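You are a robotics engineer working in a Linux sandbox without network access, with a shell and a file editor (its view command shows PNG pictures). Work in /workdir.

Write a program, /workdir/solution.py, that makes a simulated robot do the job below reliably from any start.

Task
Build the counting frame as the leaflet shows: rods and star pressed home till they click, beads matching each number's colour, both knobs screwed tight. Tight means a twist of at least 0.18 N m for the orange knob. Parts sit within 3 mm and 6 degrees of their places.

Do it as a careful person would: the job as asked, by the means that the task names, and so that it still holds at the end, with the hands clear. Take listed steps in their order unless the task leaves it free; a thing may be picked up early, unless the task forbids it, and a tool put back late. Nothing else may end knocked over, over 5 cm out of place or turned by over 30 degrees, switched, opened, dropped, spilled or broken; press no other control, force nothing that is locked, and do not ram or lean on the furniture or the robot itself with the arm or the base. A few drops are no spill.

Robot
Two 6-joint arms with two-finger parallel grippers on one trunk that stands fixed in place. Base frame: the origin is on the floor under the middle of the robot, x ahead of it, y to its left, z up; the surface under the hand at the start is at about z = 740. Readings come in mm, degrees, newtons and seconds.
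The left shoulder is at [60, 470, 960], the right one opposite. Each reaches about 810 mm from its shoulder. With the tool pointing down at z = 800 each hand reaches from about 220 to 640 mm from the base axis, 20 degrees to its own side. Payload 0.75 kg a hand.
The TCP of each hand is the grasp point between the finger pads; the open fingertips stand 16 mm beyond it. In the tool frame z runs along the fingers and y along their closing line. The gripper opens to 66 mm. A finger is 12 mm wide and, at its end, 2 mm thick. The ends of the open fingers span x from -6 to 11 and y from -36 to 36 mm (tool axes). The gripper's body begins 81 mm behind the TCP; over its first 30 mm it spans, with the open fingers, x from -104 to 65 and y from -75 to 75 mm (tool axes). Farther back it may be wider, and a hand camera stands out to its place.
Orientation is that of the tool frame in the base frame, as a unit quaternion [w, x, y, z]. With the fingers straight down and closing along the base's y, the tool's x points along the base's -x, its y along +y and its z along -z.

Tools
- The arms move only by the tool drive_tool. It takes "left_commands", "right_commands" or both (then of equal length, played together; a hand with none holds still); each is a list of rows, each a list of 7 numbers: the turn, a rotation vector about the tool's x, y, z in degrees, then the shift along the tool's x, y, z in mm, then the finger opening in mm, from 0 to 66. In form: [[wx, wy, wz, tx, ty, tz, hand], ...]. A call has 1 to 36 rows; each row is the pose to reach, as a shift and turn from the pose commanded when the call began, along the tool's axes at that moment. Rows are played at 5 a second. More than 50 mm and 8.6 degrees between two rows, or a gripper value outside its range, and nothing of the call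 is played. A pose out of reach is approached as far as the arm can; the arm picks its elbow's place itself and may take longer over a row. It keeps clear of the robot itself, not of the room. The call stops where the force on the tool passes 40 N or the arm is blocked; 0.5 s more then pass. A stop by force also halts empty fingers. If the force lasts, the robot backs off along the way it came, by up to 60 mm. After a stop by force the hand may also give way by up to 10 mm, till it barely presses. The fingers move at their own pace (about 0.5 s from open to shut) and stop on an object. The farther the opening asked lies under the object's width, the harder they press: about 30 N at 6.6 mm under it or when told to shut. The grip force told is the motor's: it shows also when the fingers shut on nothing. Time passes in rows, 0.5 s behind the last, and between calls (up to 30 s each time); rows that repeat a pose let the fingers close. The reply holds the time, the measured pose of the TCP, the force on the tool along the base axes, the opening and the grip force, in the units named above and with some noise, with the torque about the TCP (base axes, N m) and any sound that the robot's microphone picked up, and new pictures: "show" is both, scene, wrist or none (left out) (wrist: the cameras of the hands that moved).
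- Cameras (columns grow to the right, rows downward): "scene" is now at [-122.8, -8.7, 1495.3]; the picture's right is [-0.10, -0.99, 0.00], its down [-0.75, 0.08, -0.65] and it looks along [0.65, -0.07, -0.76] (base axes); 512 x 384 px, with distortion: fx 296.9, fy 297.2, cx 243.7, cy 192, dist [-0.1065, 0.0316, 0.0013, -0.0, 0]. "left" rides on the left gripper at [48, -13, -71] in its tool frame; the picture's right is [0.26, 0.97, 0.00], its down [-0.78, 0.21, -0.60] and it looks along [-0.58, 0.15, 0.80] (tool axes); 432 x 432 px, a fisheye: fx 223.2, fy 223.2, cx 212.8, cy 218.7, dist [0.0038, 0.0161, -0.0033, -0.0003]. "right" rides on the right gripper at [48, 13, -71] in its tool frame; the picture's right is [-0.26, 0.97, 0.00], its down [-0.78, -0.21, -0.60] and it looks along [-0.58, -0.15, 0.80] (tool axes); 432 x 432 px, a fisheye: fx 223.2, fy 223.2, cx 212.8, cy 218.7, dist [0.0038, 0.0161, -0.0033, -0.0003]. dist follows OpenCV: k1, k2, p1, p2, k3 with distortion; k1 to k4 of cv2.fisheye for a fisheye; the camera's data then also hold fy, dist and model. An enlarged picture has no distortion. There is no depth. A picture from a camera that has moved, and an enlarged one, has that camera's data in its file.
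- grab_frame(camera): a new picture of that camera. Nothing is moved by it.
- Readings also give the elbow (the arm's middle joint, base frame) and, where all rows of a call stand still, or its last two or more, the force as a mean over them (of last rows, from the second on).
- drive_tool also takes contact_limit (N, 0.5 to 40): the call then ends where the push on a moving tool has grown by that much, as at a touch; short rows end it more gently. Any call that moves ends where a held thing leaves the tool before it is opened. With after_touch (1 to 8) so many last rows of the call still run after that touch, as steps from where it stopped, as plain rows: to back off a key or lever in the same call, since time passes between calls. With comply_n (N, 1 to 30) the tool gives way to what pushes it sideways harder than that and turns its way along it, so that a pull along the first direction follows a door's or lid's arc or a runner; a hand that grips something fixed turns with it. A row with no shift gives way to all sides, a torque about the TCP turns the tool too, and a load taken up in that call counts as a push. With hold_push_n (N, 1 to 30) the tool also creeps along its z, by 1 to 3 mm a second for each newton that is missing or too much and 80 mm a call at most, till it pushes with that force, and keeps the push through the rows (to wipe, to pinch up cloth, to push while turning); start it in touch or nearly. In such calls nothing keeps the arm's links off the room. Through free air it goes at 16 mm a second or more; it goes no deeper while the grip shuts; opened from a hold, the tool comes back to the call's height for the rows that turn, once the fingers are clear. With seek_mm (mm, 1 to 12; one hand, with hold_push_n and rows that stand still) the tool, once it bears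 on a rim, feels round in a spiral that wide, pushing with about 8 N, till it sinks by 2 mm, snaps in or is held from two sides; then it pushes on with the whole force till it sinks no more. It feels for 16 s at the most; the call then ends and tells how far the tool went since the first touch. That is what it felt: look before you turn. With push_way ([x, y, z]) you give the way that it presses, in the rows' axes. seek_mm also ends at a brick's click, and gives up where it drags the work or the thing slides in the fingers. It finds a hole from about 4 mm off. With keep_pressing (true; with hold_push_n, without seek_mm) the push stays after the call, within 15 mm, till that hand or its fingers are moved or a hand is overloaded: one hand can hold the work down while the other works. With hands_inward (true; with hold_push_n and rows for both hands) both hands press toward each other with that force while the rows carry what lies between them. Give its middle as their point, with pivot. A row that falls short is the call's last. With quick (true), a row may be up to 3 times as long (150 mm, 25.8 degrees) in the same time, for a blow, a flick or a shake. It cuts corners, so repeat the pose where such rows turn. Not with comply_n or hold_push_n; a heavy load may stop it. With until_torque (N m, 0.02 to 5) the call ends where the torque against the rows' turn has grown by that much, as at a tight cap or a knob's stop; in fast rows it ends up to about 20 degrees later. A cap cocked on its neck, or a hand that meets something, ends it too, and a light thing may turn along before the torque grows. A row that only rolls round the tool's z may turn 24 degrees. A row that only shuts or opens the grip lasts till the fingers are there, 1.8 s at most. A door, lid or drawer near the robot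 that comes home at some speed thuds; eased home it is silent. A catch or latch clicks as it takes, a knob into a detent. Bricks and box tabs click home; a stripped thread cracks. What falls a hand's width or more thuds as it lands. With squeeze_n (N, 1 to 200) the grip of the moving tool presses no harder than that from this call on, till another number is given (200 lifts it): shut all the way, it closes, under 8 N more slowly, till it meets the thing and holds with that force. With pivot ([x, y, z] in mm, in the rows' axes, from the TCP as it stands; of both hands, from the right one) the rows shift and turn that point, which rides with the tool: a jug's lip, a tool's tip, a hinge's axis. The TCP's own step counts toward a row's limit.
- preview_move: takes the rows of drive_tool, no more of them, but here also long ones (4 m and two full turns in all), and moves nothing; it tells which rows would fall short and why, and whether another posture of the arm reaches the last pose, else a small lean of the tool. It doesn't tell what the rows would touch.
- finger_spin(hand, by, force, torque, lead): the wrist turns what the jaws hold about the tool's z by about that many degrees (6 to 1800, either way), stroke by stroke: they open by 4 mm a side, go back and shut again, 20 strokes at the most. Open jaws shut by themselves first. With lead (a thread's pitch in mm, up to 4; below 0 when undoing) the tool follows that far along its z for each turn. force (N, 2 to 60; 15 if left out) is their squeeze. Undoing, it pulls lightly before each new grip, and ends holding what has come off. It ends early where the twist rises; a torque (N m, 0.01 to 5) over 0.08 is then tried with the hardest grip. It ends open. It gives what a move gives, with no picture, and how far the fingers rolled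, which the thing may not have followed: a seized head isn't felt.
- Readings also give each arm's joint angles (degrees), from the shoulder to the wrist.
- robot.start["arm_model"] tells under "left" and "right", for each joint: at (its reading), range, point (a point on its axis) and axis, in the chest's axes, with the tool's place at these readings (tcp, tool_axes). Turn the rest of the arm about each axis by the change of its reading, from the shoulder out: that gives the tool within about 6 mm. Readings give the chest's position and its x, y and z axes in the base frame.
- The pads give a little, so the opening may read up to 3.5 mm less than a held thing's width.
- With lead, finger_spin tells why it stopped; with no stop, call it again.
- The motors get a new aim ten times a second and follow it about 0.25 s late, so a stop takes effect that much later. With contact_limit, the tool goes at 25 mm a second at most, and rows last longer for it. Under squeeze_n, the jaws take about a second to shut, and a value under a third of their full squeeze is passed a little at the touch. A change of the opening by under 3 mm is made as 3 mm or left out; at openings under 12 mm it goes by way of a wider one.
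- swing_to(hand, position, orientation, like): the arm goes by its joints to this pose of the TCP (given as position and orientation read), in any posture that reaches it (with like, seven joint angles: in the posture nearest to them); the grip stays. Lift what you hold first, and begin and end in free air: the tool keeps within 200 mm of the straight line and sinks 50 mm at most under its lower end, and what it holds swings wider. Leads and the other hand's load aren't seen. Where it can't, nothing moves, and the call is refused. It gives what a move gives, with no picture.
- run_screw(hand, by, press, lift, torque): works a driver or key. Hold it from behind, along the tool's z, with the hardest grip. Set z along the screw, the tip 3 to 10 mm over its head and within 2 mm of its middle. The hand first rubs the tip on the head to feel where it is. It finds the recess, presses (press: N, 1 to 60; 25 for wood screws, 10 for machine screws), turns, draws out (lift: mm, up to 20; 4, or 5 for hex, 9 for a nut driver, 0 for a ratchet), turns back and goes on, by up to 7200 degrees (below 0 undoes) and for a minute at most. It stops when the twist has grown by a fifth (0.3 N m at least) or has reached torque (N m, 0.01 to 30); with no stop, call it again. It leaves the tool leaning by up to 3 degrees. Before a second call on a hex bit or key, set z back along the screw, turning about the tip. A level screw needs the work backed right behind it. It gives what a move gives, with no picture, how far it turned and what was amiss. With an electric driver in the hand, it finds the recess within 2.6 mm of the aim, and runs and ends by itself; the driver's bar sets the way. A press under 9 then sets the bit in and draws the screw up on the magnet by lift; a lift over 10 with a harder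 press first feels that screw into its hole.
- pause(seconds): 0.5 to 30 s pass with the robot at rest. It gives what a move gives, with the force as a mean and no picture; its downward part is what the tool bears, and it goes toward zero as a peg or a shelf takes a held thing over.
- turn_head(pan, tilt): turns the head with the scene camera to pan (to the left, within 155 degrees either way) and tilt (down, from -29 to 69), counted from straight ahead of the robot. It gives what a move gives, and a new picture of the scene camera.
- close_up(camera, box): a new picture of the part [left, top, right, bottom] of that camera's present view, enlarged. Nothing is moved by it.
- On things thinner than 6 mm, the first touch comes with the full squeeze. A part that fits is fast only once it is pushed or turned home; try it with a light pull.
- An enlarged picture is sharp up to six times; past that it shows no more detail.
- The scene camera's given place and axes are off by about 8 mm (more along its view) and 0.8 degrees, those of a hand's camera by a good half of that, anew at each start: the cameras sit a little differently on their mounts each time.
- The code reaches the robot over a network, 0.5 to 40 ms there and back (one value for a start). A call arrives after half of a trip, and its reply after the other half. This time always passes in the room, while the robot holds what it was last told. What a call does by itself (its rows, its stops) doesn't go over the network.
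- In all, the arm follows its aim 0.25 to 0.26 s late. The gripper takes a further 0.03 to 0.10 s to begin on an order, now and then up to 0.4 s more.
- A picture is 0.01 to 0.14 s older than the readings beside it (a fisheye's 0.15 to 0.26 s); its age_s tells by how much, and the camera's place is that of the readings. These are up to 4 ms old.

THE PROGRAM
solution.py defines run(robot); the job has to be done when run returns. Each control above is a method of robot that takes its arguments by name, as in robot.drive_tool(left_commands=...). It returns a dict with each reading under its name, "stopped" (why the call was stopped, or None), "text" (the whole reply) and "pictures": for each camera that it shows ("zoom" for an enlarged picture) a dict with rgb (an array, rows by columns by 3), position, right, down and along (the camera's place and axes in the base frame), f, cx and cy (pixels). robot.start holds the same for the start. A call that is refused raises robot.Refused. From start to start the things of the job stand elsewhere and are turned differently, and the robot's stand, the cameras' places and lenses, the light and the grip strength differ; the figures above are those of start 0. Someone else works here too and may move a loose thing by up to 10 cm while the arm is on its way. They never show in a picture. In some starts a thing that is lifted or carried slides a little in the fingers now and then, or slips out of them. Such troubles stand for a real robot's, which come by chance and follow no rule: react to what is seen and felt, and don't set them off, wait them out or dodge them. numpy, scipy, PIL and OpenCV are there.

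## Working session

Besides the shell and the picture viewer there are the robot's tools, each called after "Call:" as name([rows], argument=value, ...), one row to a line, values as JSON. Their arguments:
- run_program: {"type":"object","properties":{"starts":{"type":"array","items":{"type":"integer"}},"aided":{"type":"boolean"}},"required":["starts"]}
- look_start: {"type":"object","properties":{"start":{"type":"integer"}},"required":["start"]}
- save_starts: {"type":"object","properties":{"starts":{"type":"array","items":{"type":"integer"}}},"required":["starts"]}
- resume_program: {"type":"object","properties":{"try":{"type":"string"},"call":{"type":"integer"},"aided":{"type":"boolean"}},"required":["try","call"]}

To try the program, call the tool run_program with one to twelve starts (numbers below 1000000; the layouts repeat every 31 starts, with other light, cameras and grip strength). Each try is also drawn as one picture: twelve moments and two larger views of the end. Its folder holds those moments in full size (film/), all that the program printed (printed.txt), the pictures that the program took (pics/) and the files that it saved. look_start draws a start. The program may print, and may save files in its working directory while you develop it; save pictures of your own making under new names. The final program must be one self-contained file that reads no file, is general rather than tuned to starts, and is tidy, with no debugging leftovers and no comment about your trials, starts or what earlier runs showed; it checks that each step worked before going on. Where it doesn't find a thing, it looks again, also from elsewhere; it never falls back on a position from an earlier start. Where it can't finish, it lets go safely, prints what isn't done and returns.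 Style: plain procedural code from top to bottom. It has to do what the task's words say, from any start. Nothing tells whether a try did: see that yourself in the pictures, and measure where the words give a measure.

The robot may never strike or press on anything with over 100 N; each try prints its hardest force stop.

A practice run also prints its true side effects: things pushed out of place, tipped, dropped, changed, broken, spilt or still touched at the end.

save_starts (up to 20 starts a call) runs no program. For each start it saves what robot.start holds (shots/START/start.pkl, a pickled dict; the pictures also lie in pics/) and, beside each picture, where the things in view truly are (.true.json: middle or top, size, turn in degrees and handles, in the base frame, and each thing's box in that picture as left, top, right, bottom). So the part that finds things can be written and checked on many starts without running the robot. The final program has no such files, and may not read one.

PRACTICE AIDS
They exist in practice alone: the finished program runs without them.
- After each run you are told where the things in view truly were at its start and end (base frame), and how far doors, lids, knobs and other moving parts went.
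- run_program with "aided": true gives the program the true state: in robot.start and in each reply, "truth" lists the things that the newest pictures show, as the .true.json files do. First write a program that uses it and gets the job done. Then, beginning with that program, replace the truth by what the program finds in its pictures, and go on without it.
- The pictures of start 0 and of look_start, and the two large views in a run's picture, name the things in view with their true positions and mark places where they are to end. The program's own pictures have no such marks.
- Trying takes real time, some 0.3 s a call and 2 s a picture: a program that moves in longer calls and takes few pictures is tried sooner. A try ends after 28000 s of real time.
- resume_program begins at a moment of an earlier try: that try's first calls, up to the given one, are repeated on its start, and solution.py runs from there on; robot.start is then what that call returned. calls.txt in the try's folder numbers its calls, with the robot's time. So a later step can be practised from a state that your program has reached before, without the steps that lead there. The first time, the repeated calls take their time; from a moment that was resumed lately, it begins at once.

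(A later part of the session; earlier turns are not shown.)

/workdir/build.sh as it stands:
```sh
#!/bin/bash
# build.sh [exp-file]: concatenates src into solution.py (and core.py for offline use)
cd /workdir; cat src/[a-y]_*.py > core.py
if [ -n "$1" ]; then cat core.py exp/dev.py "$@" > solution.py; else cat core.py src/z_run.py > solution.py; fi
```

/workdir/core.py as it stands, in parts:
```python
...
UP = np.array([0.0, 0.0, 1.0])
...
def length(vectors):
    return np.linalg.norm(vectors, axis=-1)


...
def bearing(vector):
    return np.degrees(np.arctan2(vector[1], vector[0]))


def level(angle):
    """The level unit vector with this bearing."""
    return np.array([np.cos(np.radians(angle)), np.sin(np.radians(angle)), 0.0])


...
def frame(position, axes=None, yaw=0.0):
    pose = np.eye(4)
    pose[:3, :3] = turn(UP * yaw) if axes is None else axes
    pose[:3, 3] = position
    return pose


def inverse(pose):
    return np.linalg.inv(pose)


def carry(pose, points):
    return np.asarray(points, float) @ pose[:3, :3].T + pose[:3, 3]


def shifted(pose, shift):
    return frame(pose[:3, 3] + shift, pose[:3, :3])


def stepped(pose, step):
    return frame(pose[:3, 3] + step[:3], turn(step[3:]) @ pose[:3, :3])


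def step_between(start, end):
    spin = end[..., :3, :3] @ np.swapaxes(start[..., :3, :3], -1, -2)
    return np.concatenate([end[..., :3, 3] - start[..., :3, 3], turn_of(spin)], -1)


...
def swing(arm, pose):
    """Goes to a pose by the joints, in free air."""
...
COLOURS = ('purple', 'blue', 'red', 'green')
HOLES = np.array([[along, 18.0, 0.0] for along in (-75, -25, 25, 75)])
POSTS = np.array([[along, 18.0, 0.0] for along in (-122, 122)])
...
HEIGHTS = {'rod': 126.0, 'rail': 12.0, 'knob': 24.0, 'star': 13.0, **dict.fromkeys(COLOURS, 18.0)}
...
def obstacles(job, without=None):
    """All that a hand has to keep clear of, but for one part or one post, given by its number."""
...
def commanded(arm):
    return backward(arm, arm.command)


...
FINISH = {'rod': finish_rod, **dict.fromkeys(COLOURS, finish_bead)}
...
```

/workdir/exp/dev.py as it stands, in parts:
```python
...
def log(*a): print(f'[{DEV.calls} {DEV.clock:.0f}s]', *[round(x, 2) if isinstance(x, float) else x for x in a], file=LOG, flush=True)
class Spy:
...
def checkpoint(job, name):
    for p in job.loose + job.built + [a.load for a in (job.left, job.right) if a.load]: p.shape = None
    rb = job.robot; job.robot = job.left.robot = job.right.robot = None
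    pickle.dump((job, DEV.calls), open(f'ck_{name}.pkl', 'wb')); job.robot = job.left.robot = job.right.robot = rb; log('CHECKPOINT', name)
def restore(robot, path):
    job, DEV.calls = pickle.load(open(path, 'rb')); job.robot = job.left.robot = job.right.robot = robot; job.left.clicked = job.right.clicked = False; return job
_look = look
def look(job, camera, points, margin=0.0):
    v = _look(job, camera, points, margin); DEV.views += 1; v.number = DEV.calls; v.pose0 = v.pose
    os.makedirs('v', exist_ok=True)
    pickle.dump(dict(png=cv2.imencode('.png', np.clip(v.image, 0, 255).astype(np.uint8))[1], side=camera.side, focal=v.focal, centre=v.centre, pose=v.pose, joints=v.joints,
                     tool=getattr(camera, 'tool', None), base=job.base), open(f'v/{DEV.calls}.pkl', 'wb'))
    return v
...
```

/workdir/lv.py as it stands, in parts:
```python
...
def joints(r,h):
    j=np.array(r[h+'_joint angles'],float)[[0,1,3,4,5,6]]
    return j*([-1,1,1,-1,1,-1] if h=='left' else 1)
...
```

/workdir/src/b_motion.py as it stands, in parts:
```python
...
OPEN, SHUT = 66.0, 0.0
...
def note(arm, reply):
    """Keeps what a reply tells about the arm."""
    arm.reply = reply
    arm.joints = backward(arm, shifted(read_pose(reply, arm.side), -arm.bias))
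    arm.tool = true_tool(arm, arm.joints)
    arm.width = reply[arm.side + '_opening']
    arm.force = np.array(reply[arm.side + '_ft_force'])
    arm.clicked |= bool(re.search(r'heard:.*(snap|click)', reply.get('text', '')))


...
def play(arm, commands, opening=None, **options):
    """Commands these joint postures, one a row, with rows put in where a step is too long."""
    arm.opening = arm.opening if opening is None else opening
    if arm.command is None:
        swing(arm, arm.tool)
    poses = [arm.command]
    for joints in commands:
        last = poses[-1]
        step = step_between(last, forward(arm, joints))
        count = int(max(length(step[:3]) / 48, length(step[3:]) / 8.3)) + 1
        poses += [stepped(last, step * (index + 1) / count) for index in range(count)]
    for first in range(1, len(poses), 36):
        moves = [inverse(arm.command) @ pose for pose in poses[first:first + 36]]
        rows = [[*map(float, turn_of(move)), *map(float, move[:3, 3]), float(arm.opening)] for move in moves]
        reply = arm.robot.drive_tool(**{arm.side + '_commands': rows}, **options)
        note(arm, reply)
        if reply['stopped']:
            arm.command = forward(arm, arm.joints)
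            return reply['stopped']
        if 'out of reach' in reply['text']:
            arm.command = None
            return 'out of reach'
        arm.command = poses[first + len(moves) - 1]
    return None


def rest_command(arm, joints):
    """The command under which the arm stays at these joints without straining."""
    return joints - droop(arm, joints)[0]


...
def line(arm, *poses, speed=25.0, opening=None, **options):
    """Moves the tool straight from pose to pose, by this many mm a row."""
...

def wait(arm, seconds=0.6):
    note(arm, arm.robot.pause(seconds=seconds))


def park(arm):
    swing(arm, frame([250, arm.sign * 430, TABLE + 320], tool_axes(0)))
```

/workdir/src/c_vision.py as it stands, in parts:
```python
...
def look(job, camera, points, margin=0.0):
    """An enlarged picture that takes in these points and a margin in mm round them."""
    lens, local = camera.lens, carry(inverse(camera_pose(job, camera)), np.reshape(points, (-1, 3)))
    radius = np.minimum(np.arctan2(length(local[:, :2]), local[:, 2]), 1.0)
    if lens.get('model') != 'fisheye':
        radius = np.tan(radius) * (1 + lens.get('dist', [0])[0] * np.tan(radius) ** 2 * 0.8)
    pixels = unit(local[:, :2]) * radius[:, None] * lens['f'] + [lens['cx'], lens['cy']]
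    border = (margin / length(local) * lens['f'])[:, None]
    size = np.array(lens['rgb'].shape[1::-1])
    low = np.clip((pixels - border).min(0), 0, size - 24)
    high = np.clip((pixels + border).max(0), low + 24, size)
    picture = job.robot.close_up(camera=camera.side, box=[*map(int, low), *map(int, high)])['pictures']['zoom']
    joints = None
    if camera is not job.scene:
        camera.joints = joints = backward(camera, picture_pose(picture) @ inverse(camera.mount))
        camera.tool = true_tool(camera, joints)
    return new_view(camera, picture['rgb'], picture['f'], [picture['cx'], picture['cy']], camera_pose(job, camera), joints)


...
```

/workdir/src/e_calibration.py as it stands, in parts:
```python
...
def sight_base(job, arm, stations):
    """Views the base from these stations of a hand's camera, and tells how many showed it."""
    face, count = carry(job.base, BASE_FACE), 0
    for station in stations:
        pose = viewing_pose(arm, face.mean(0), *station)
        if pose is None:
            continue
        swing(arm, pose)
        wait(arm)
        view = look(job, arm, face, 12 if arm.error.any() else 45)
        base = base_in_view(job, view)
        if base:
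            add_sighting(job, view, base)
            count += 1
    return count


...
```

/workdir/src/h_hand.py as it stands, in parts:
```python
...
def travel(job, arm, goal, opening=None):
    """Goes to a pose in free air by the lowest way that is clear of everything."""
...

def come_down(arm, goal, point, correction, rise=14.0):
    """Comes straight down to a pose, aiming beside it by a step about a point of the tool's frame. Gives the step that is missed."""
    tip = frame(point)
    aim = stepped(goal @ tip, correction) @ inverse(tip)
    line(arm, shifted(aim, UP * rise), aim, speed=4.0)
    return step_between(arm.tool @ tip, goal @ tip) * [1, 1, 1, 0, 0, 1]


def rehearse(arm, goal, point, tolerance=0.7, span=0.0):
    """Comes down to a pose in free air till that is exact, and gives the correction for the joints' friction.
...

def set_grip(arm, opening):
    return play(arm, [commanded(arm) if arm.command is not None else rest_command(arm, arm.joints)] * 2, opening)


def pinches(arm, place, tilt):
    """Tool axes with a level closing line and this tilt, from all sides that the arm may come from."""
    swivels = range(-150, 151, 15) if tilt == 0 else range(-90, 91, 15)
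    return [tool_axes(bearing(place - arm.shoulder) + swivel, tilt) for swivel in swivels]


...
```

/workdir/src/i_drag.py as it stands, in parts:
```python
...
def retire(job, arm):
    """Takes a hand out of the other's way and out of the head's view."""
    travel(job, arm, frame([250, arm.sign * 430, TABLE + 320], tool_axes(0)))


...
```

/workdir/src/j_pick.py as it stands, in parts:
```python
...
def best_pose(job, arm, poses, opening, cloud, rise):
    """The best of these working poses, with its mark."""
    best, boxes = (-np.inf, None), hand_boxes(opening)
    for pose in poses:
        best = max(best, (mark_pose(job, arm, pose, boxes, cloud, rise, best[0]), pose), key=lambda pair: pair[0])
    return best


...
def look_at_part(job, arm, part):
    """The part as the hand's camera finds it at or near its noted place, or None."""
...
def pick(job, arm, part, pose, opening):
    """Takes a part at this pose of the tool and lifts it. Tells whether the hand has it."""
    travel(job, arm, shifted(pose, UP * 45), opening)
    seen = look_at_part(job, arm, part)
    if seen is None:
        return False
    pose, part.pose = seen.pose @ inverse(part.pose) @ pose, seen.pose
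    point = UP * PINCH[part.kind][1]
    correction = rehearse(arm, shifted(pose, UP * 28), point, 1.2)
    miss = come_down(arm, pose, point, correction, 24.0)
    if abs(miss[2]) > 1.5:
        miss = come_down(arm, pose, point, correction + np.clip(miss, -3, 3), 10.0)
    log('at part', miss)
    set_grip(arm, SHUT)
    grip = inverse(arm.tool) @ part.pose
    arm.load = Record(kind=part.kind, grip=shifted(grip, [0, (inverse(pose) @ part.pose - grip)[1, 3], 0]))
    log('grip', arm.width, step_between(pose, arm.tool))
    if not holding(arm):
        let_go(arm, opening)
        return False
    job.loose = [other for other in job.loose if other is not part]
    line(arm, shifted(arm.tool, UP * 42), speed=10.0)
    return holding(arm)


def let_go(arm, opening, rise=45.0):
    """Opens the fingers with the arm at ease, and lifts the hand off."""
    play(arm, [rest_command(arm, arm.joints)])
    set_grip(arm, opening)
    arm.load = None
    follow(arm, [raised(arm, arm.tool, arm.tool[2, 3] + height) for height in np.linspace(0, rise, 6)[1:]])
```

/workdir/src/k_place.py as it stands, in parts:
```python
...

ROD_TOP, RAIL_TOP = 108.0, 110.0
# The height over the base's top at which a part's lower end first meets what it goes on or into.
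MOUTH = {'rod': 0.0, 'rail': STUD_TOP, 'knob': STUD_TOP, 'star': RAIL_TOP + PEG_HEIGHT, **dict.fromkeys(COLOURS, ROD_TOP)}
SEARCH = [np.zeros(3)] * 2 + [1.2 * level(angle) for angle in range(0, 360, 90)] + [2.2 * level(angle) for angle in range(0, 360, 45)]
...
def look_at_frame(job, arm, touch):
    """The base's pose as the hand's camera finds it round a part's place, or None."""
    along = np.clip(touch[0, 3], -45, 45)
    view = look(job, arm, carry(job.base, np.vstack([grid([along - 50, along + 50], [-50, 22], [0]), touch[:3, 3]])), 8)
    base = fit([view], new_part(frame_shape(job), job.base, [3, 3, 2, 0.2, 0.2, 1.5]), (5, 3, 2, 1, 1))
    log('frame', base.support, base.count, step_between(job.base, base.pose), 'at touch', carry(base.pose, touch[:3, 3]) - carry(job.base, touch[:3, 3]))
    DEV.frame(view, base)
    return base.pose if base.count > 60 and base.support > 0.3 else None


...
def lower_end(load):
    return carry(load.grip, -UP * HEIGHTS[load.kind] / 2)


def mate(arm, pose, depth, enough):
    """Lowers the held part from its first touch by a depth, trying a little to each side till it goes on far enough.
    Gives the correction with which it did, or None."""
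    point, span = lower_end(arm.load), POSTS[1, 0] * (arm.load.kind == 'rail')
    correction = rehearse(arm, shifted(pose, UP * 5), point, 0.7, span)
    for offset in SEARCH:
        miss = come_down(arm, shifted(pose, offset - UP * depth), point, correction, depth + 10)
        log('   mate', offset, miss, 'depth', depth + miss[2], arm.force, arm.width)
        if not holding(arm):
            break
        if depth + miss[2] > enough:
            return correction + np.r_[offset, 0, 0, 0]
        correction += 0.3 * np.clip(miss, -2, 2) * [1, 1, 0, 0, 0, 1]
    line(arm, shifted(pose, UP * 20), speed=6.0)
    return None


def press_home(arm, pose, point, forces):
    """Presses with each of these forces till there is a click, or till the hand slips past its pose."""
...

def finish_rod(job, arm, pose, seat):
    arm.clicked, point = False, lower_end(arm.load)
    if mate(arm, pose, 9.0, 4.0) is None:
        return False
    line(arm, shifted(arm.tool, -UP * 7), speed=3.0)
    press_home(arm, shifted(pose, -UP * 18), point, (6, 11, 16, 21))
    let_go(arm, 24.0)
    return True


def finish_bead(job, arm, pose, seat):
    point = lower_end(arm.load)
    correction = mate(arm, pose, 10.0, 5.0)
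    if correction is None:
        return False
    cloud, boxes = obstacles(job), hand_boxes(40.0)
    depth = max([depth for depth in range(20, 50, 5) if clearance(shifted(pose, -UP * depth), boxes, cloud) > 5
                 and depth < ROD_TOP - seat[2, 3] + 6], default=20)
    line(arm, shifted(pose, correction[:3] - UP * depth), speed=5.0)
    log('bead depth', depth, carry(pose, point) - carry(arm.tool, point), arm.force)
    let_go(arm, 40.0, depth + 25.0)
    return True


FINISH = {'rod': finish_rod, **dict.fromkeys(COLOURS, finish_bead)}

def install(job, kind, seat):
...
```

```bash
cd /workdir; python3 - <<'EOF'
s=open('src/b_motion.py').read()
a=s.index('def wait('); b=s.index('def park(')
s=s[:a]+'''def wait(arm):
    """Waits till the arm has come to rest, as pictures are older than their readings."""
    for _ in range(4):
        if arm.still:
            break
        before = arm.tool
        note(arm, arm.robot.pause(seconds=0.5))
        arm.still = length(arm.tool[:3, 3] - before[:3, 3]) < 0.8


'''+s[b:]
s=s.replace("    arm.reply = reply\n","    arm.reply, arm.still = reply, False\n")
open('src/b_motion.py','w').write(s)
s=open('src/e_calibration.py').read()
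s=s.replace("        wait(arm)\n","")
open('src/e_calibration.py','w').write(s)
s=open('src/c_vision.py').read()
s=s.replace('''    lens, local = camera.lens,''','''    if camera is not job.scene:
        wait(camera)
    lens, local = camera.lens,''')
open('src/c_vision.py','w').write(s)
s=open('exp/dev.py').read()
s=s.replace("job.left.clicked = job.right.clicked = False","job.left.clicked = job.right.clicked = job.left.still = job.right.still = False")
open('exp/dev.py','w').write(s)

s=open('src/h_hand.py').read()
a=s.index('def come_down('); b=s.index('def set_grip(')
s=s[:a]+'''def come_down(arm, goal, point, correction, rise=10.0, speed=4.0):
    """Comes straight down to a pose, aiming beside it by a step about a point of the tool's frame. Gives the step that is missed."""
    tip = frame(point)
    aim = shifted(stepped(goal @ tip, correction) @ inverse(tip), 1.2 * level(bearing(goal[:3, 3] - arm.shoulder)) - 0.8 * UP)
    line(arm, shifted(aim, UP * rise), aim, speed=speed)
    return step_between(arm.tool @ tip, goal @ tip) * [1, 1, 1, 0, 0, 1]


def settle(arm, goal, point, tolerance, span=0.0, rise=10.0):
    """Comes down to a pose till that is exact, and gives the correction for the joints' friction.
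    The span is how far the held thing stands out from the point."""
    correction = np.zeros(6)
    for gain in (0.7, 0.5, 0.4, 0.4):
        miss = come_down(arm, goal, point, correction, rise, max(rise / 5, 4.0))
        log('   settle', miss)
        correction, rise = correction + gain * np.clip(miss, -6, 6), 10.0
        if length(miss[:2]) + span * abs(np.radians(miss[5])) < tolerance and abs(miss[2]) < 2.0:
            break
    return correction


'''+s[b:]
open('src/h_hand.py','w').write(s)

s=open('src/i_drag.py').read()
a=s.index('        correction = rehearse('); b=s.index("            set_grip(arm, SHUT)")
s=s[:a]+'''        settle(arm, shifted(start, shift), np.zeros(3), 2.5, rise=above[2])
        if length(arm.tool[:3, 3] - start[:3, 3] - shift) < 6:
'''+s[b:]
open('src/i_drag.py','w').write(s)

s=open('src/j_pick.py').read()
a=s.index('    correction = rehearse('); b=s.index("    set_grip(arm, SHUT)")
s=s[:a]+'''    settle(arm, pose, point, 1.8, rise=35.0)
'''+s[b:]
open('src/j_pick.py','w').write(s)

s=open('src/k_place.py').read()
s=s.replace("[3, 3, 2, 0.2, 0.2, 1.5]","[3, 3, 1, 0.2, 0.2, 1.5]")
s=s.replace("correction = rehearse(arm, shifted(pose, UP * 5), point, 0.7, span)","correction = settle(arm, shifted(pose, UP * 5), point, 2.0 if arm.load.kind in COLOURS else 0.9, span, 25.0)")
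a=s.index('def finish_rod('); b=s.index('def finish_bead(')
s=s[:a]+'''def press_on_top(job, arm, kind, seat):
    """Presses a part home with the shut fingertips, where the grip alone was too weak for it."""
    loose = Record(kind=kind, pose=job.base @ shifted(seat, 2 * UP))
    top = carry(loose.pose, UP * HEIGHTS[kind] / 2)
    cloud, plans = obstacles(job), []
    for tilt in (0, 10, 20, 30):
        mark, pose = best_pose(job, arm, [frame(top - FINGERTIP[2] * axes[:, 2], axes) for axes in pinches(arm, top, tilt)], 4.0, cloud, 35)
        plans.append((mark - tilt / 10, pose))
    pose = max(plans, key=lambda plan: plan[0])[1]
    travel(job, arm, shifted(pose, UP * 35), 24.0)
    seen = look_at_part(job, arm, loose)
    if seen is None:
        return
    aside = (carry(seen.pose, UP * HEIGHTS[kind] / 2) - top) * [1, 1, 0]
    log('on top', aside, np.degrees(np.arccos(-pose[2, 2])))
    set_grip(arm, 2.0)
    correction = settle(arm, shifted(pose, aside + UP * 5), FINGERTIP, 1.0, rise=25.0)
    log('   touch', come_down(arm, shifted(pose, aside - UP * 4), FINGERTIP, correction, 14.0), arm.force, arm.width)
    press_home(arm, shifted(pose, -2 * UP), FINGERTIP, (8, 14, 20, 25, 30, 34))
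    let_go(arm, 2.0, 30.0)


def finish_rod(job, arm, pose, seat):
    arm.clicked, point = False, lower_end(arm.load)
    if mate(arm, pose, 10.0, 4.0) is None:
        return False
    line(arm, shifted(arm.tool, -UP * 7), speed=3.0)
    press_home(arm, shifted(pose, -UP * 18), point, (9, 15, 20))
    let_go(arm, 24.0)
    if not arm.clicked:
        press_on_top(job, arm, 'rod', seat)
    return True


def finish_rail(job, arm, pose, seat):
    point = lower_end(arm.load)
    correction = mate(arm, pose, 8.0, 5.0)
    if correction is None:
        return False
    line(arm, shifted(pose, correction[:3] - UP * 23), speed=3.0)
    log('rail depth', carry(pose, point) - carry(arm.tool, point), arm.force)
    let_go(arm, 42.0)
    return True


def finish_star(job, arm, pose, seat):
    arm.clicked, point = False, lower_end(arm.load)
    if mate(arm, pose, 8.0, 3.5) is None:
        return False
    press_home(arm, shifted(pose, -UP * 9), point, (9, 15, 20))
    let_go(arm, 60.0)
    if not arm.clicked:
        press_on_top(job, arm, 'star', seat)
    return True


'''+s[b:]
s=s.replace("FINISH = {'rod': finish_rod,","FINISH = {'rod': finish_rod, 'rail': finish_rail, 'star': finish_star,")
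s=s.replace("ROD_TOP, RAIL_TOP = 108.0, 110.0\n","ROD_TOP, RAIL_TOP = 108.0, 110.0\nFINGERTIP = np.array([1.0, 0.0, 16.0])\n")
open('src/k_place.py','w').write(s)
EOF
cat > exp/e12.py <<'EOF'
def run(robot):
    robot = Spy(robot); job = restore(robot, '/workdir/runs/027_start0/ck_rods.pkl')
    try:
        job.right.clicked = False; job.built[2].pose = shifted(job.built[2].pose, -UP * 20)
        press_on_top(job, job.right, 'rod', frame(HOLES[2] + UP * 45)); job.built[2].pose = frame(HOLES[2] + UP * 45)
        look(job, job.right, job.right.tool[:3, 3] + [0, 0, -15], 20)
        for number, (hole, colour) in enumerate(zip(HOLES, COLOURS)):
            for layer in range(number + 1):
                install(job, colour, frame(hole + UP * (9 + 18 * layer)))
        retire(job, job.left)
        checkpoint(job, 'beads')
        install(job, 'rail', frame([0, 18, 104]))
        checkpoint(job, 'rail')
    except Exception: log(traceback.format_exc())
EOF
./build.sh exp/e12.py
```

```text
(no output)
```

Call:
resume_program(try="027_start0", call=226)

```text
start 0: the program ran to its end; ended at 734 s after 232 calls; force stops 0; side effects: none; picture: runs/028_start0/film.png
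truly, at the start (base frame, mm): counting frame base middle [506.0, 61.0, 813.0], turned -25.0 degrees; purple bead middle [570.0, 311.0, 754.0], turned -87.0 degrees; blue bead middle [434.0, 369.0, 754.0], turned -87.0 degrees; blue bead middle [634.0, 348.0, 754.0], turned -87.0 degrees; red bead middle [502.0, 340.0, 754.0], turned -87.0 degrees; red bead middle [638.0, 282.0, 754.0], turned -87.0 degrees; red bead middle [498.0, 406.0, 754.0], turned -87.0 degrees; green bead middle [438.0, 304.0, 754.0], turned -87.0 degrees; green bead middle [630.0, 414.0, 754.0], turned -87.0 degrees; green bead middle [506.0, 275.0, 754.0], turned -87.0 degrees; green bead middle [566.0, 377.0, 754.0], turned -87.0 degrees; top rail middle [524.0, -163.0, 761.0], turned -17.0 degrees; bead rod middle [476.0, -383.0, 812.0], turned -90.0 degrees; bead rod middle [526.0, -383.0, 812.0], turned -90.0 degrees; bead rod middle [576.0, -383.0, 812.0], turned -90.0 degrees; bead rod middle [626.0, -384.0, 812.0], turned -90.0 degrees
truly, at the end (base frame, mm): counting frame base middle [284.0, 4.0, 813.0], turned -90.0 degrees; purple bead middle [303.0, 78.0, 779.0], turned -133.0 degrees; blue bead middle [302.0, 29.0, 779.0], turned -132.0 degrees; blue bead middle [302.0, 29.0, 797.0], turned -128.0 degrees; red bead middle [302.0, -21.0, 797.0], turned -146.0 degrees; red bead middle [301.0, -21.0, 815.0], turned -144.0 degrees; red bead middle [303.0, -22.0, 779.0], turned -118.0 degrees; green bead middle [301.0, -71.0, 779.0], turned -116.0 degrees; green bead middle [301.0, -71.0, 833.0], turned -180.0 degrees; green bead middle [301.0, -71.0, 797.0], turned -130.0 degrees; green bead middle [302.0, -71.0, 815.0], turned -148.0 degrees; top rail middle [303.0,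 4.0, 878.0], turned 90.0 degrees; bead rod middle [302.0, 79.0, 815.0], turned -30.0 degrees; bead rod middle [302.0, 29.0, 815.0], turned -45.0 degrees; bead rod middle [302.0, -21.0, 815.0], turned -45.0 degrees; bead rod middle [302.0, -71.0, 815.0], turned -45.0 degrees
```

```bash
cd /workdir; cut -c1-150 runs/028_start0/log.txt | head -18;  cut -c1-150 runs/028_start0/log.txt | tail -n +18 | grep "mate\|PLAN\|bead depth" | head -36; cut -c1-170 runs/028_start0/log.txt | sed -n '/CHECKPOINT beads/,$p'
```

```text
[229 358s] look rod support 1.0 51 step [-0.14  0.49 -1.25  0.24 -0.02  0.  ]
[229 358s] on top [-0.16  0.22 -0.  ] 0.0
[231 362s]    settle [-1.62 -0.35  0.22 -0.    0.    0.14]
[232 364s]    settle [ 0.17  0.28 -0.41  0.    0.    0.04]
[233 366s]    touch [-0.84 -0.88 -2.86 -0.    0.    0.04] [0.1 0.4 1.9] 1.2
[234 368s]    press 8 [-0.49 -1.44 -0.64] [ 2.5  4.7 11.1] False
[235 370s]    press 14 [ 1.14  0.74 -0.61] [ 0.2 -0.3 11.8] False
[236 371s]    press 20 [ 1.45  0.36 -0.37] [ 1.3  3.2 19.3] False
[237 373s]   * drive_tool heard: snap
[237 373s]    press 25 [1.11 0.83 0.81] [ 1.1  2.4 21. ] True
[243 382s] PLAN purple 5.9 48.0 [-17.53  50.43  67.29   1.07  62.51  -6.22] tilt 0.23
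[246 389s] look purple support 0.97 65 step [-0.57 -1.5  -0.4   0.13 -0.17  0.  ]
[247 392s]    settle [ 1.24 -1.95  1.6  -0.   -0.   -0.22]
[248 394s]    settle [-2.56  0.19 -1.4   0.    0.    0.02]
[249 396s]    settle [-1.16  0.39 -1.41  0.    0.    0.14]
[250 398s] grip 28.2 [ 1.11 -0.47  1.51 -0.12 -0.31 -0.13]
[251 400s] hover 2.96 [-58.75  24.63  86.03   1.21  69.03  -1.9 ]
[254 404s] load purple support 0.75 51 step [ 0.9  -0.35 -1.55  0.29  0.68  0.02] sd [0.16 0.08 0.21 1.75 2.99 5.29]
[257 409s]    mate [0. 0. 0.] [ 0.34 -0.51  0.17 -0.    0.   -0.15] depth 10.17 [-2.2  4.1 -1. ] 28.2
[258 412s] bead depth 45 [ 1.07 -0.83 44.14] [-1.6  2.  -1.6]
[263 416s] PLAN blue 5.92 48.0 [-14.75  29.15 110.44  -0.09  41.65  -2.51] tilt 1.49
[275 437s]    mate [0. 0. 0.] [ 0.49  0.26  0.42 -0.    0.    0.  ] depth 10.42 [-1.6  2.9 -0.5] 28.5
[276 440s] bead depth 45 [ 0.77 -0.21 43.6 ] [ 0.   0.8 -1.4]
[281 444s] PLAN blue 5.5 48.0 [-12.44  52.9   62.9    1.45  53.22  -1.26] tilt 11.07
[293 465s]    mate [0. 0. 0.] [ 0.51  0.44  0.33  0.   -0.    0.02] depth 10.33 [ 0.5 -1.6  0.4] 28.5
[294 467s] bead depth 45 [ 0.62 -0.11 43.88] [ 0.7 -0.5  0.3]
[299 472s] PLAN red 5.69 48.0 [-8.17 36.27 95.95  0.31 49.05 33.7 ] tilt 1.4
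[312 496s]    mate [0. 0. 0.] [ 0.33 -0.31  0.3  -0.    0.    0.13] depth 10.3 [-0.9  3.3 -1.4] 29.0
[313 498s] bead depth 45 [ 0.67 -0.43 42.  ] [-1.8  2.9 -1.3]
[318 503s] PLAN red 5.88 48.0 [-16.46  38.41  91.59   0.79  50.6   -4.94] tilt 0.65
[331 525s]    mate [0. 0. 0.] [-0.33  0.19  2.14 -0.    0.    0.02] depth 12.14 [ 1.9 -4.5  0.6] 28.0
[332 527s] bead depth 45 [ 0.26 -0.43 43.94] [-0.1 -0.5 -0.8]
[337 532s] PLAN red 4.76 48.0 [-18.98  51.61  67.65   4.02  40.46  -9.47] tilt 20.49
[350 555s]    mate [0. 0. 0.] [ 0.39  0.34 -0.17 -0.    0.    0.04] depth 9.83 [-0.6  1.4 -0.7] 28.5
[351 557s] bead depth 45 [-0.04  0.22 42.56] [ 1.8 -4.4  0.5]
[356 562s] PLAN green 5.18 48.0 [-22.19  27.86 113.62  -6.48  29.73  25.48] tilt 9.83
[372 591s]    mate [0. 0. 0.] [-0.03  0.26  0.35 -0.    0.   -0.24] depth 10.35 [-2.3  4.3 -1.5] 28.8
[373 594s] bead depth 45 [ 0.57  0.12 44.83] [ 0.3  0.1 -1. ]
[378 598s] PLAN green 5.29 48.0 [-23.09  37.46  94.3   -1.84  38.99   5.32] tilt 9.55
[392 622s]    mate [0. 0. 0.] [ 0.62 -0.17 -2.57  0.    0.   -0.07] depth 7.43 [-2.7  4.5 -2. ] 28.5
[393 625s] bead depth 45 [ 0.14  0.01 41.84] [-1.6  3.1 -1.8]
[398 630s] PLAN green 5.53 48.0 [-10.45  40.88  87.19   0.2   41.96   1.51] tilt 10.07
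[410 651s]    mate [0. 0. 0.] [-0.01  0.64  0.76  0.    0.   -0.03] depth 10.76 [ 2.1 -5.3  0.9] 28.5
[411 654s] bead depth 45 [ 1.12 -0.06 43.26] [-1.   1.6 -0.9]
[416 658s] PLAN green 5.24 48.0 [ -7.35  51.76  65.2    6.05  54.25 -28.62] tilt 9.77
[430 685s]    mate [0. 0. 0.] [ 0.56  0.5  -3.53 -0.    0.    0.17] depth 6.47 [-2.1  4.2 -1.1] 28.5
[431 687s] bead depth 45 [ 0.68 -0.02 40.67] [ 1.6 -3.5  1.2]
[437 698s] PLAN rail 1.82 46.0 [41.71 52.95 62.72 -9.13 69.92 63.7 ] tilt 11.53
[452 728s]    mate [0. 0. 0.] [ 0.16  0.37 -0.07  0.   -0.    0.04] depth 7.93 [-1.  -1.8 -1.3] 27.0
[437 698s] CHECKPOINT beads
[437 698s] PLAN rail 1.82 46.0 [41.71 52.95 62.72 -9.13 69.92 63.7 ] tilt 11.53
[440 704s] look rail support 1.0 152 step [-1.23 -0.45 -0.28 -0.32  0.34  0.03]
[441 707s]    settle [-1.87 -0.09 -0.47 -0.    0.    0.1 ]
[442 709s]    settle [-0.79 -0.73 -0.73 -0.    0.   -0.15]
[443 710s] grip 27.0 [ 0.75  0.67  0.74  0.36 -0.23  0.15]
[444 712s] hover 2.8 [ 61.04  28.71  78.05   0.55  71.13 -27.94]
[447 718s] load rail support 0.87 153 step [-0.1  -0.35 -0.18  0.    0.02  0.34] sd [0.2  0.17 0.2  1.77 0.11 0.07]
[448 718s] frame 0.4 109 [-0.4  -0.02  0.11 -0.04  0.14  0.09] at touch [-0.11  0.09  0.06]
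[449 721s]    settle [-0.77 -0.3   0.69  0.   -0.   -0.11]
[450 723s]    settle [ 0.28  0.93  1.85  0.   -0.   -0.12]
[451 725s]    settle [ 0.46  0.41 -0.69 -0.   -0.    0.13]
[452 728s]    mate [0. 0. 0.] [ 0.16  0.37 -0.07  0.   -0.    0.04] depth 7.93 [-1.  -1.8 -1.3] 27.0
[453 730s] rail depth [-0.07 -0.29 19.09] [1.  2.3 4.6]
[458 734s] CHECKPOINT rail
```

```bash
cd /workdir
cat > exp/e13.py <<'EOF'
def finish_knob(job, arm, pose, seat):
    point = lower_end(arm.load)
    mate(arm, pose, 5.0, -5)
    look(job, arm, carry(arm.tool, point), 30)
    for by in (360, 720, 1800, 1800):
        r = arm.robot.finger_spin(hand=arm.side, by=by, force=15, torque=0.26, lead=1.25); note(arm, r)
        log('spin', by, {k: v for k, v in r.items() if k not in ('text', 'pictures') and not k.startswith(('left', 'chest', 'head'))}, 'depth', carry(pose, point) - carry(arm.tool, point), arm.joints)
        look(job, arm, carry(arm.tool, point), 30)
        if r['stopped']: break
    arm.command = None; arm.opening = arm.width
    swing(arm, shifted(arm.tool, UP * 40)); arm.load = None
    return True
FINISH['knob'] = finish_knob
def run(robot):
    robot = Spy(robot); job = restore(robot, '/workdir/runs/028_start0/ck_rail.pkl')
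    try:
        log([(p.kind, p.pose[:3, 3]) for p in job.loose])
        install(job, 'knob', frame(POSTS[1] + UP * 122))
        install(job, 'star', frame([0, 18, 116.5], yaw=90))
        retire(job, job.right)
    except Exception: log(traceback.format_exc())
EOF
./build.sh exp/e13.py
```

```text
(no output)
```

Call:
resume_program(try="028_start0", call=458)

```text
start 0: the program ran to its end; ended at 873 s after 38 calls; force stops 0; side effects: count star is still touched; picture: runs/029_start0/film.png
truly, at the start (base frame, mm): counting frame base middle [506.0, 61.0, 813.0], turned -25.0 degrees; purple bead middle [570.0, 311.0, 754.0], turned -87.0 degrees; blue bead middle [434.0, 369.0, 754.0], turned -87.0 degrees; blue bead middle [634.0, 348.0, 754.0], turned -87.0 degrees; red bead middle [502.0, 340.0, 754.0], turned -87.0 degrees; red bead middle [638.0, 282.0, 754.0], turned -87.0 degrees; red bead middle [498.0, 406.0, 754.0], turned -87.0 degrees; green bead middle [438.0, 304.0, 754.0], turned -87.0 degrees; green bead middle [630.0, 414.0, 754.0], turned -87.0 degrees; green bead middle [506.0, 275.0, 754.0], turned -87.0 degrees; green bead middle [566.0, 377.0, 754.0], turned -87.0 degrees; top rail middle [524.0, -163.0, 761.0], turned -17.0 degrees; bead rod middle [476.0, -383.0, 812.0], turned -90.0 degrees; bead rod middle [526.0, -383.0, 812.0], turned -90.0 degrees; bead rod middle [576.0, -383.0, 812.0], turned -90.0 degrees; bead rod middle [626.0, -384.0, 812.0], turned -90.0 degrees
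truly, at the end (base frame, mm): counting frame base middle [273.0, 1.0, 813.0], turned -96.0 degrees; purple bead middle [299.0, 73.0, 779.0], turned -139.0 degrees; blue bead middle [294.0, 25.0, 779.0], turned -137.0 degrees; blue bead middle [294.0, 24.0, 797.0], turned -148.0 degrees; red bead middle [288.0, -25.0, 797.0], turned -155.0 degrees; red bead middle [289.0, -25.0, 815.0], turned -140.0 degrees; red bead middle [289.0, -26.0, 779.0], turned -124.0 degrees; green bead middle [284.0, -75.0, 779.0], turned -124.0 degrees; green bead middle [284.0, -74.0, 815.0], turned 177.0 degrees; green bead middle [283.0, -75.0, 797.0], turned -141.0 degrees; green bead middle [516.0, 428.0, 754.0], turned -91.0 degrees; top rail middle [291.0, 0.0, 878.0], turned 84.0 degrees; bead rod middle [299.0, 74.0, 815.0], turned -35.0 degrees; bead rod middle [294.0, 24.0, 815.0], turned -50.0 degrees; bead rod middle [289.0, -25.0, 815.0], turned -51.0 degrees; bead rod middle [284.0, -75.0, 815.0], turned -50.0 degrees
```

```bash
cd /workdir; cut -c1-600 runs/029_start0/log.txt; python3 tools/dv.py 029_start0 -12
```

```text
[458 0s] [('knob', array([ 514.15, -334.7 ,  755.13])), ('knob', array([ 456.75, -311.5 ,  755.64])), ('star', array([ 619.51, -314.75,  749.31]))]
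[458 0s] PLAN knob 5.93 46.0 [ 22.18  33.08 101.32   0.32  43.71  -7.13] tilt 0.33
[461 740s] look knob support 0.87 54 step [-0.58 -0.3  -1.04 -0.07 -0.14 -0.  ]
[462 743s]    settle [-1.08 -0.07  0.36 -0.   -0.   -0.24]
[463 744s] grip 26.5 [ 1.19 -0.07 -0.36 -0.02  0.01  0.35]
[464 746s] hover 2.98 [56.48 17.22 95.68  0.09 64.88 -2.59]
[467 750s] load knob support 0.78 49 step [ 0.37  0.1  -0.77 -0.06  0.67  0.02] sd [0.12 0.08 0.2  2.04 3.09 4.5 ]
[468 750s] frame 0.69 146 [-0.17 -0.16 -0.2  -0.05 -0.02  0.04] at touch [-0.13 -0.02 -0.08]
[469 753s]    settle [-0.55  1.26 -0.43 -0.   -0.   -0.24]
[470 755s]    settle [-0.69 -1.12  0.68 -0.   -0.    0.12]
[471 757s]    settle [-0.72 -0.65  0.09 -0.    0.    0.22]
[472 759s]    settle [ 0.17  1.06 -0.04  0.    0.    0.02]
[473 761s]    mate [0. 0. 0.] [-0.38 -0.29 -3.41 -0.    0.   -0.13] depth 1.59 [-2.5 -3.4  2.5] 26.5
[476 795s]   * finger_spin fingers rolled: 360.0 | strokes: 4
[476 795s] spin 360 {'stopped': None, 'clock': 795.0, 'right_position': [295.4, -112.4, 900.9], 'right_orientation': [0.026, -0.502, 0.864, 0.007], 'right_ft_force': [-1.3, -1.5, -0.2], 'right_mean force': [-1.39, -2.08, -1.25], 'right_moment': [0.04, -0.12, 0.03], 'right_opening': 62.2, 'right_grasp_force': 0.1, 'right_joint angles': [57.0, 17.4, 0.0, 97.9, -0.7, 61.7, -3.1], 'right_elbow': [140.0, -346.8, 1228.9], 'fingers rolled': 360.0, 'strokes': 4} depth [1.53 2.59 9.47] [56.84 17.04 98.13 -0.7  61.81 -3.16]
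[479 846s]   * finger_spin fingers rolled: 151.0 | strokes: 3 | stopped: the grip shut on nothing
[479 846s] spin 720 {'stopped': 'the grip shut on nothing', 'clock': 845.8, 'right_position': [298.6, -114.0, 899.0], 'right_orientation': [-0.023, 0.997, -0.066, 0.029], 'right_ft_force': [-0.2, -1.2, -0.3], 'right_mean force': [-0.68, -1.55, 0.03], 'right_moment': [0.09, 0.0, -0.02], 'right_opening': 0.0, 'right_grasp_force': 6.8, 'right_joint angles': [56.9, 17.1, 0.0, 98.8, -1.9, 60.2, -114.7], 'right_elbow': [138.9, -348.0, 1229.1], 'fingers rolled': 151.0, 'strokes': 3} depth [-4.51  3.2  11.38] [  56.82   16.75   99.03   -1.84   60.3  -114.74]
[484 849s] PLAN star 4.41 62.0 [17.74 54.47 59.99 -4.52 55.3  29.68] tilt 9.08
[488 860s] look star support 1.0 113 step [-3.64  0.31  1.15 -0.38 -0.62  0.09]
[489 863s]    settle [-1.7   2.18 -1.06  0.   -0.    0.12]
[490 865s]    settle [-1.17 -0.17 -1.36  0.    0.    0.24]
[491 866s] grip 42.8 [ 0.76 -0.11  0.64 -0.12 -0.11 -0.01]
[492 868s] hover 2.87 [65.05 30.4  75.19 -2.14 62.32 13.1 ]
[495 873s] load star support 0.85 94 step [ 0.93  0.31 -1.31  0.34 -0.35  2.62] sd [0.09 0.06 0.16 0.57 0.39 0.24]
[496 873s] frame 0.18 39 [ 0.14  2.29 -0.42 -0.02 -0.01  2.54] at touch [ 0.12  3.14 -0.42]
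[496 873s] Traceback (most recent call last):
  File "solution.py", line 1576, in run
    install(job, 'star', frame([0, 18, 116.5], yaw=90))
    ~~~~~~~^^^^^^^^^^^^^^^^^^^^^^^^^^^^^^^^^^^^^^^^^^^^
  File "solution.py", line 1516, in install
    raise Stuck('place')
<run_path>.Stuck: place

[461, 467, 468, 475, 478, 481, 484, 488, 495, 496]
```

View /workdir/view/a.png

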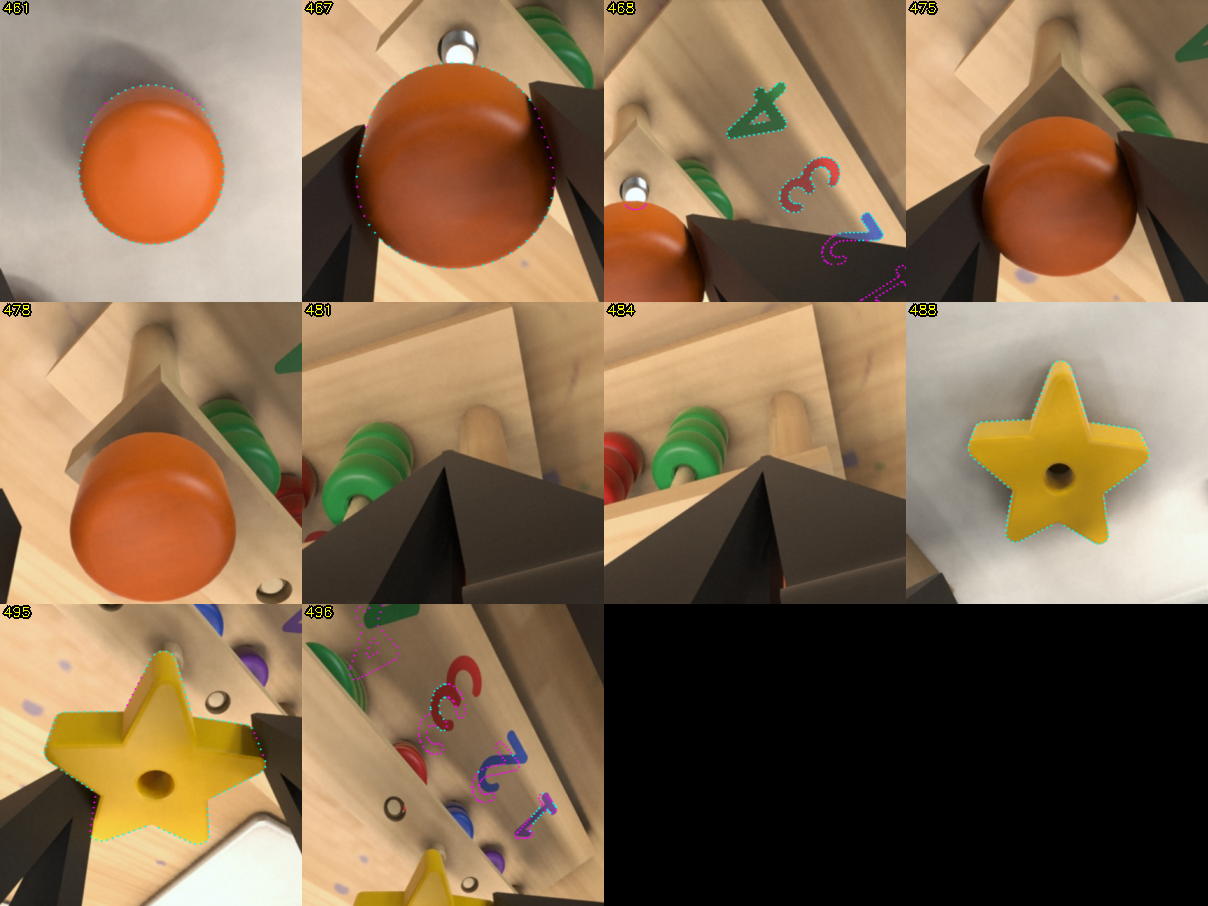

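```bash
cd /workdir
python3 - <<'EOF'
s=open('src/b_motion.py').read()
s=s.replace("""        count = int(max(length(step[:3]) / 48, length(step[3:]) / 8.3)) + 1
""","""        rolling = length(step[:3]) + length(np.cross(step[3:], last[:3, 2])) < 1e-4
        count = int(max(length(step[:3]) / 48, length(step[3:]) / (23.5 if rolling else 8.3))) + 1
""")
open('src/b_motion.py','w').write(s)
EOF
cat > exp/e13.py <<'EOF'
def roll(arm, angle, stride=23.0, **options):
    start = commanded(arm)
    end = np.append(start[:5], angle)
    return play(arm, [*np.linspace(start, end, int(abs(angle - start[5]) / stride) + 2)[1:], end], **options)
def finish_knob(job, arm, pose, seat):
    point = lower_end(arm.load); log('ecc', point)
    mate(arm, pose, 6.0, -5)
    def st(tag): log(tag, 'off', carry(pose, UP * point[2]) - carry(arm.tool, UP * point[2]), 'j5', arm.joints[5], 'lag', commanded(arm)[5] - arm.joints[5], 'F', arm.force, 'M', arm.reply['right_moment'], arm.width, arm.reply['right_grasp_force'])
    roll(arm, -155); st('back')
    for stroke in range(9):
        r = roll(arm, 155, until_torque=0.1); st(f'stroke {stroke} {r}')
        if r: break
        play(arm, [rest_command(arm, arm.joints)]); set_grip(arm, 38.0); roll(arm, -155); st('open')
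        seen = look_at_part(job, arm, Record(kind='knob', pose=job.base @ seat))
        set_grip(arm, SHUT); st('shut')
    play(arm, [rest_command(arm, arm.joints)]); set_grip(arm, 38.0); roll(arm, -60); set_grip(arm, SHUT); st('shut')
    for k in range(12):
        roll(arm, commanded(arm)[5] + (2 if k < 4 else 6), 2); st('step')
    let_go(arm, 38.0)
    look_at_part(job, arm, Record(kind='knob', pose=job.base @ seat))
    return True
FINISH['knob'] = finish_knob
def run(robot):
    robot = Spy(robot); job = restore(robot, '/workdir/runs/028_start0/ck_rail.pkl')
    try:
        install(job, 'knob', frame(POSTS[1] + UP * 122))
        install(job, 'star', frame([0, 18, 116.5], yaw=90))
        retire(job, job.right)
    except Exception: log(traceback.format_exc())
EOF
./build.sh exp/e13.py
```

```text
(no output)
```

Call:
resume_program(try="028_start0", call=458)

```text
start 0: the program ran to its end; ended at 947 s after 126 calls; force stops 0; side effects: none; picture: runs/030_start0/film.png
truly, at the start (base frame, mm): counting frame base middle [506.0, 61.0, 813.0], turned -25.0 degrees; purple bead middle [570.0, 311.0, 754.0], turned -87.0 degrees; blue bead middle [434.0, 369.0, 754.0], turned -87.0 degrees; blue bead middle [634.0, 348.0, 754.0], turned -87.0 degrees; red bead middle [502.0, 340.0, 754.0], turned -87.0 degrees; red bead middle [638.0, 282.0, 754.0], turned -87.0 degrees; red bead middle [498.0, 406.0, 754.0], turned -87.0 degrees; green bead middle [438.0, 304.0, 754.0], turned -87.0 degrees; green bead middle [630.0, 414.0, 754.0], turned -87.0 degrees; green bead middle [506.0, 275.0, 754.0], turned -87.0 degrees; green bead middle [566.0, 377.0, 754.0], turned -87.0 degrees; top rail middle [524.0, -163.0, 761.0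], turned -17.0 degrees; bead rod middle [476.0, -383.0, 812.0], turned -90.0 degrees; bead rod middle [526.0, -383.0, 812.0], turned -90.0 degrees; bead rod middle [576.0, -383.0, 812.0], turned -90.0 degrees; bead rod middle [626.0, -384.0, 812.0], turned -90.0 degrees
truly, at the end (base frame, mm): counting frame base middle [287.0, -5.0, 813.0], turned -91.0 degrees; purple bead middle [307.0, 69.0, 779.0], turned -134.0 degrees; blue bead middle [306.0, 19.0, 779.0], turned -132.0 degrees; blue bead middle [306.0, 19.0, 797.0], turned -144.0 degrees; red bead middle [304.0, -31.0, 797.0], turned -151.0 degrees; red bead middle [305.0, -31.0, 815.0], turned -136.0 degrees; red bead middle [305.0, -31.0, 779.0], turned -119.0 degrees; green bead middle [304.0, -81.0, 779.0], turned -120.0 degrees; green bead middle [304.0, -81.0, 815.0], turned -178.0 degrees; green bead middle [304.0, -81.0, 797.0], turned -136.0 degrees; green bead middle [516.0, 428.0, 754.0], turned -91.0 degrees; top rail middle [305.0, -6.0, 878.0], turned 89.0 degrees; bead rod middle [306.0, 70.0, 815.0], turned -30.0 degrees; bead rod middle [306.0, 20.0, 815.0], turned -45.0 degrees; bead rod middle [305.0, -30.0, 815.0], turned -46.0 degrees; bead rod middle [304.0, -80.0, 815.0], turned -45.0 degrees
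```

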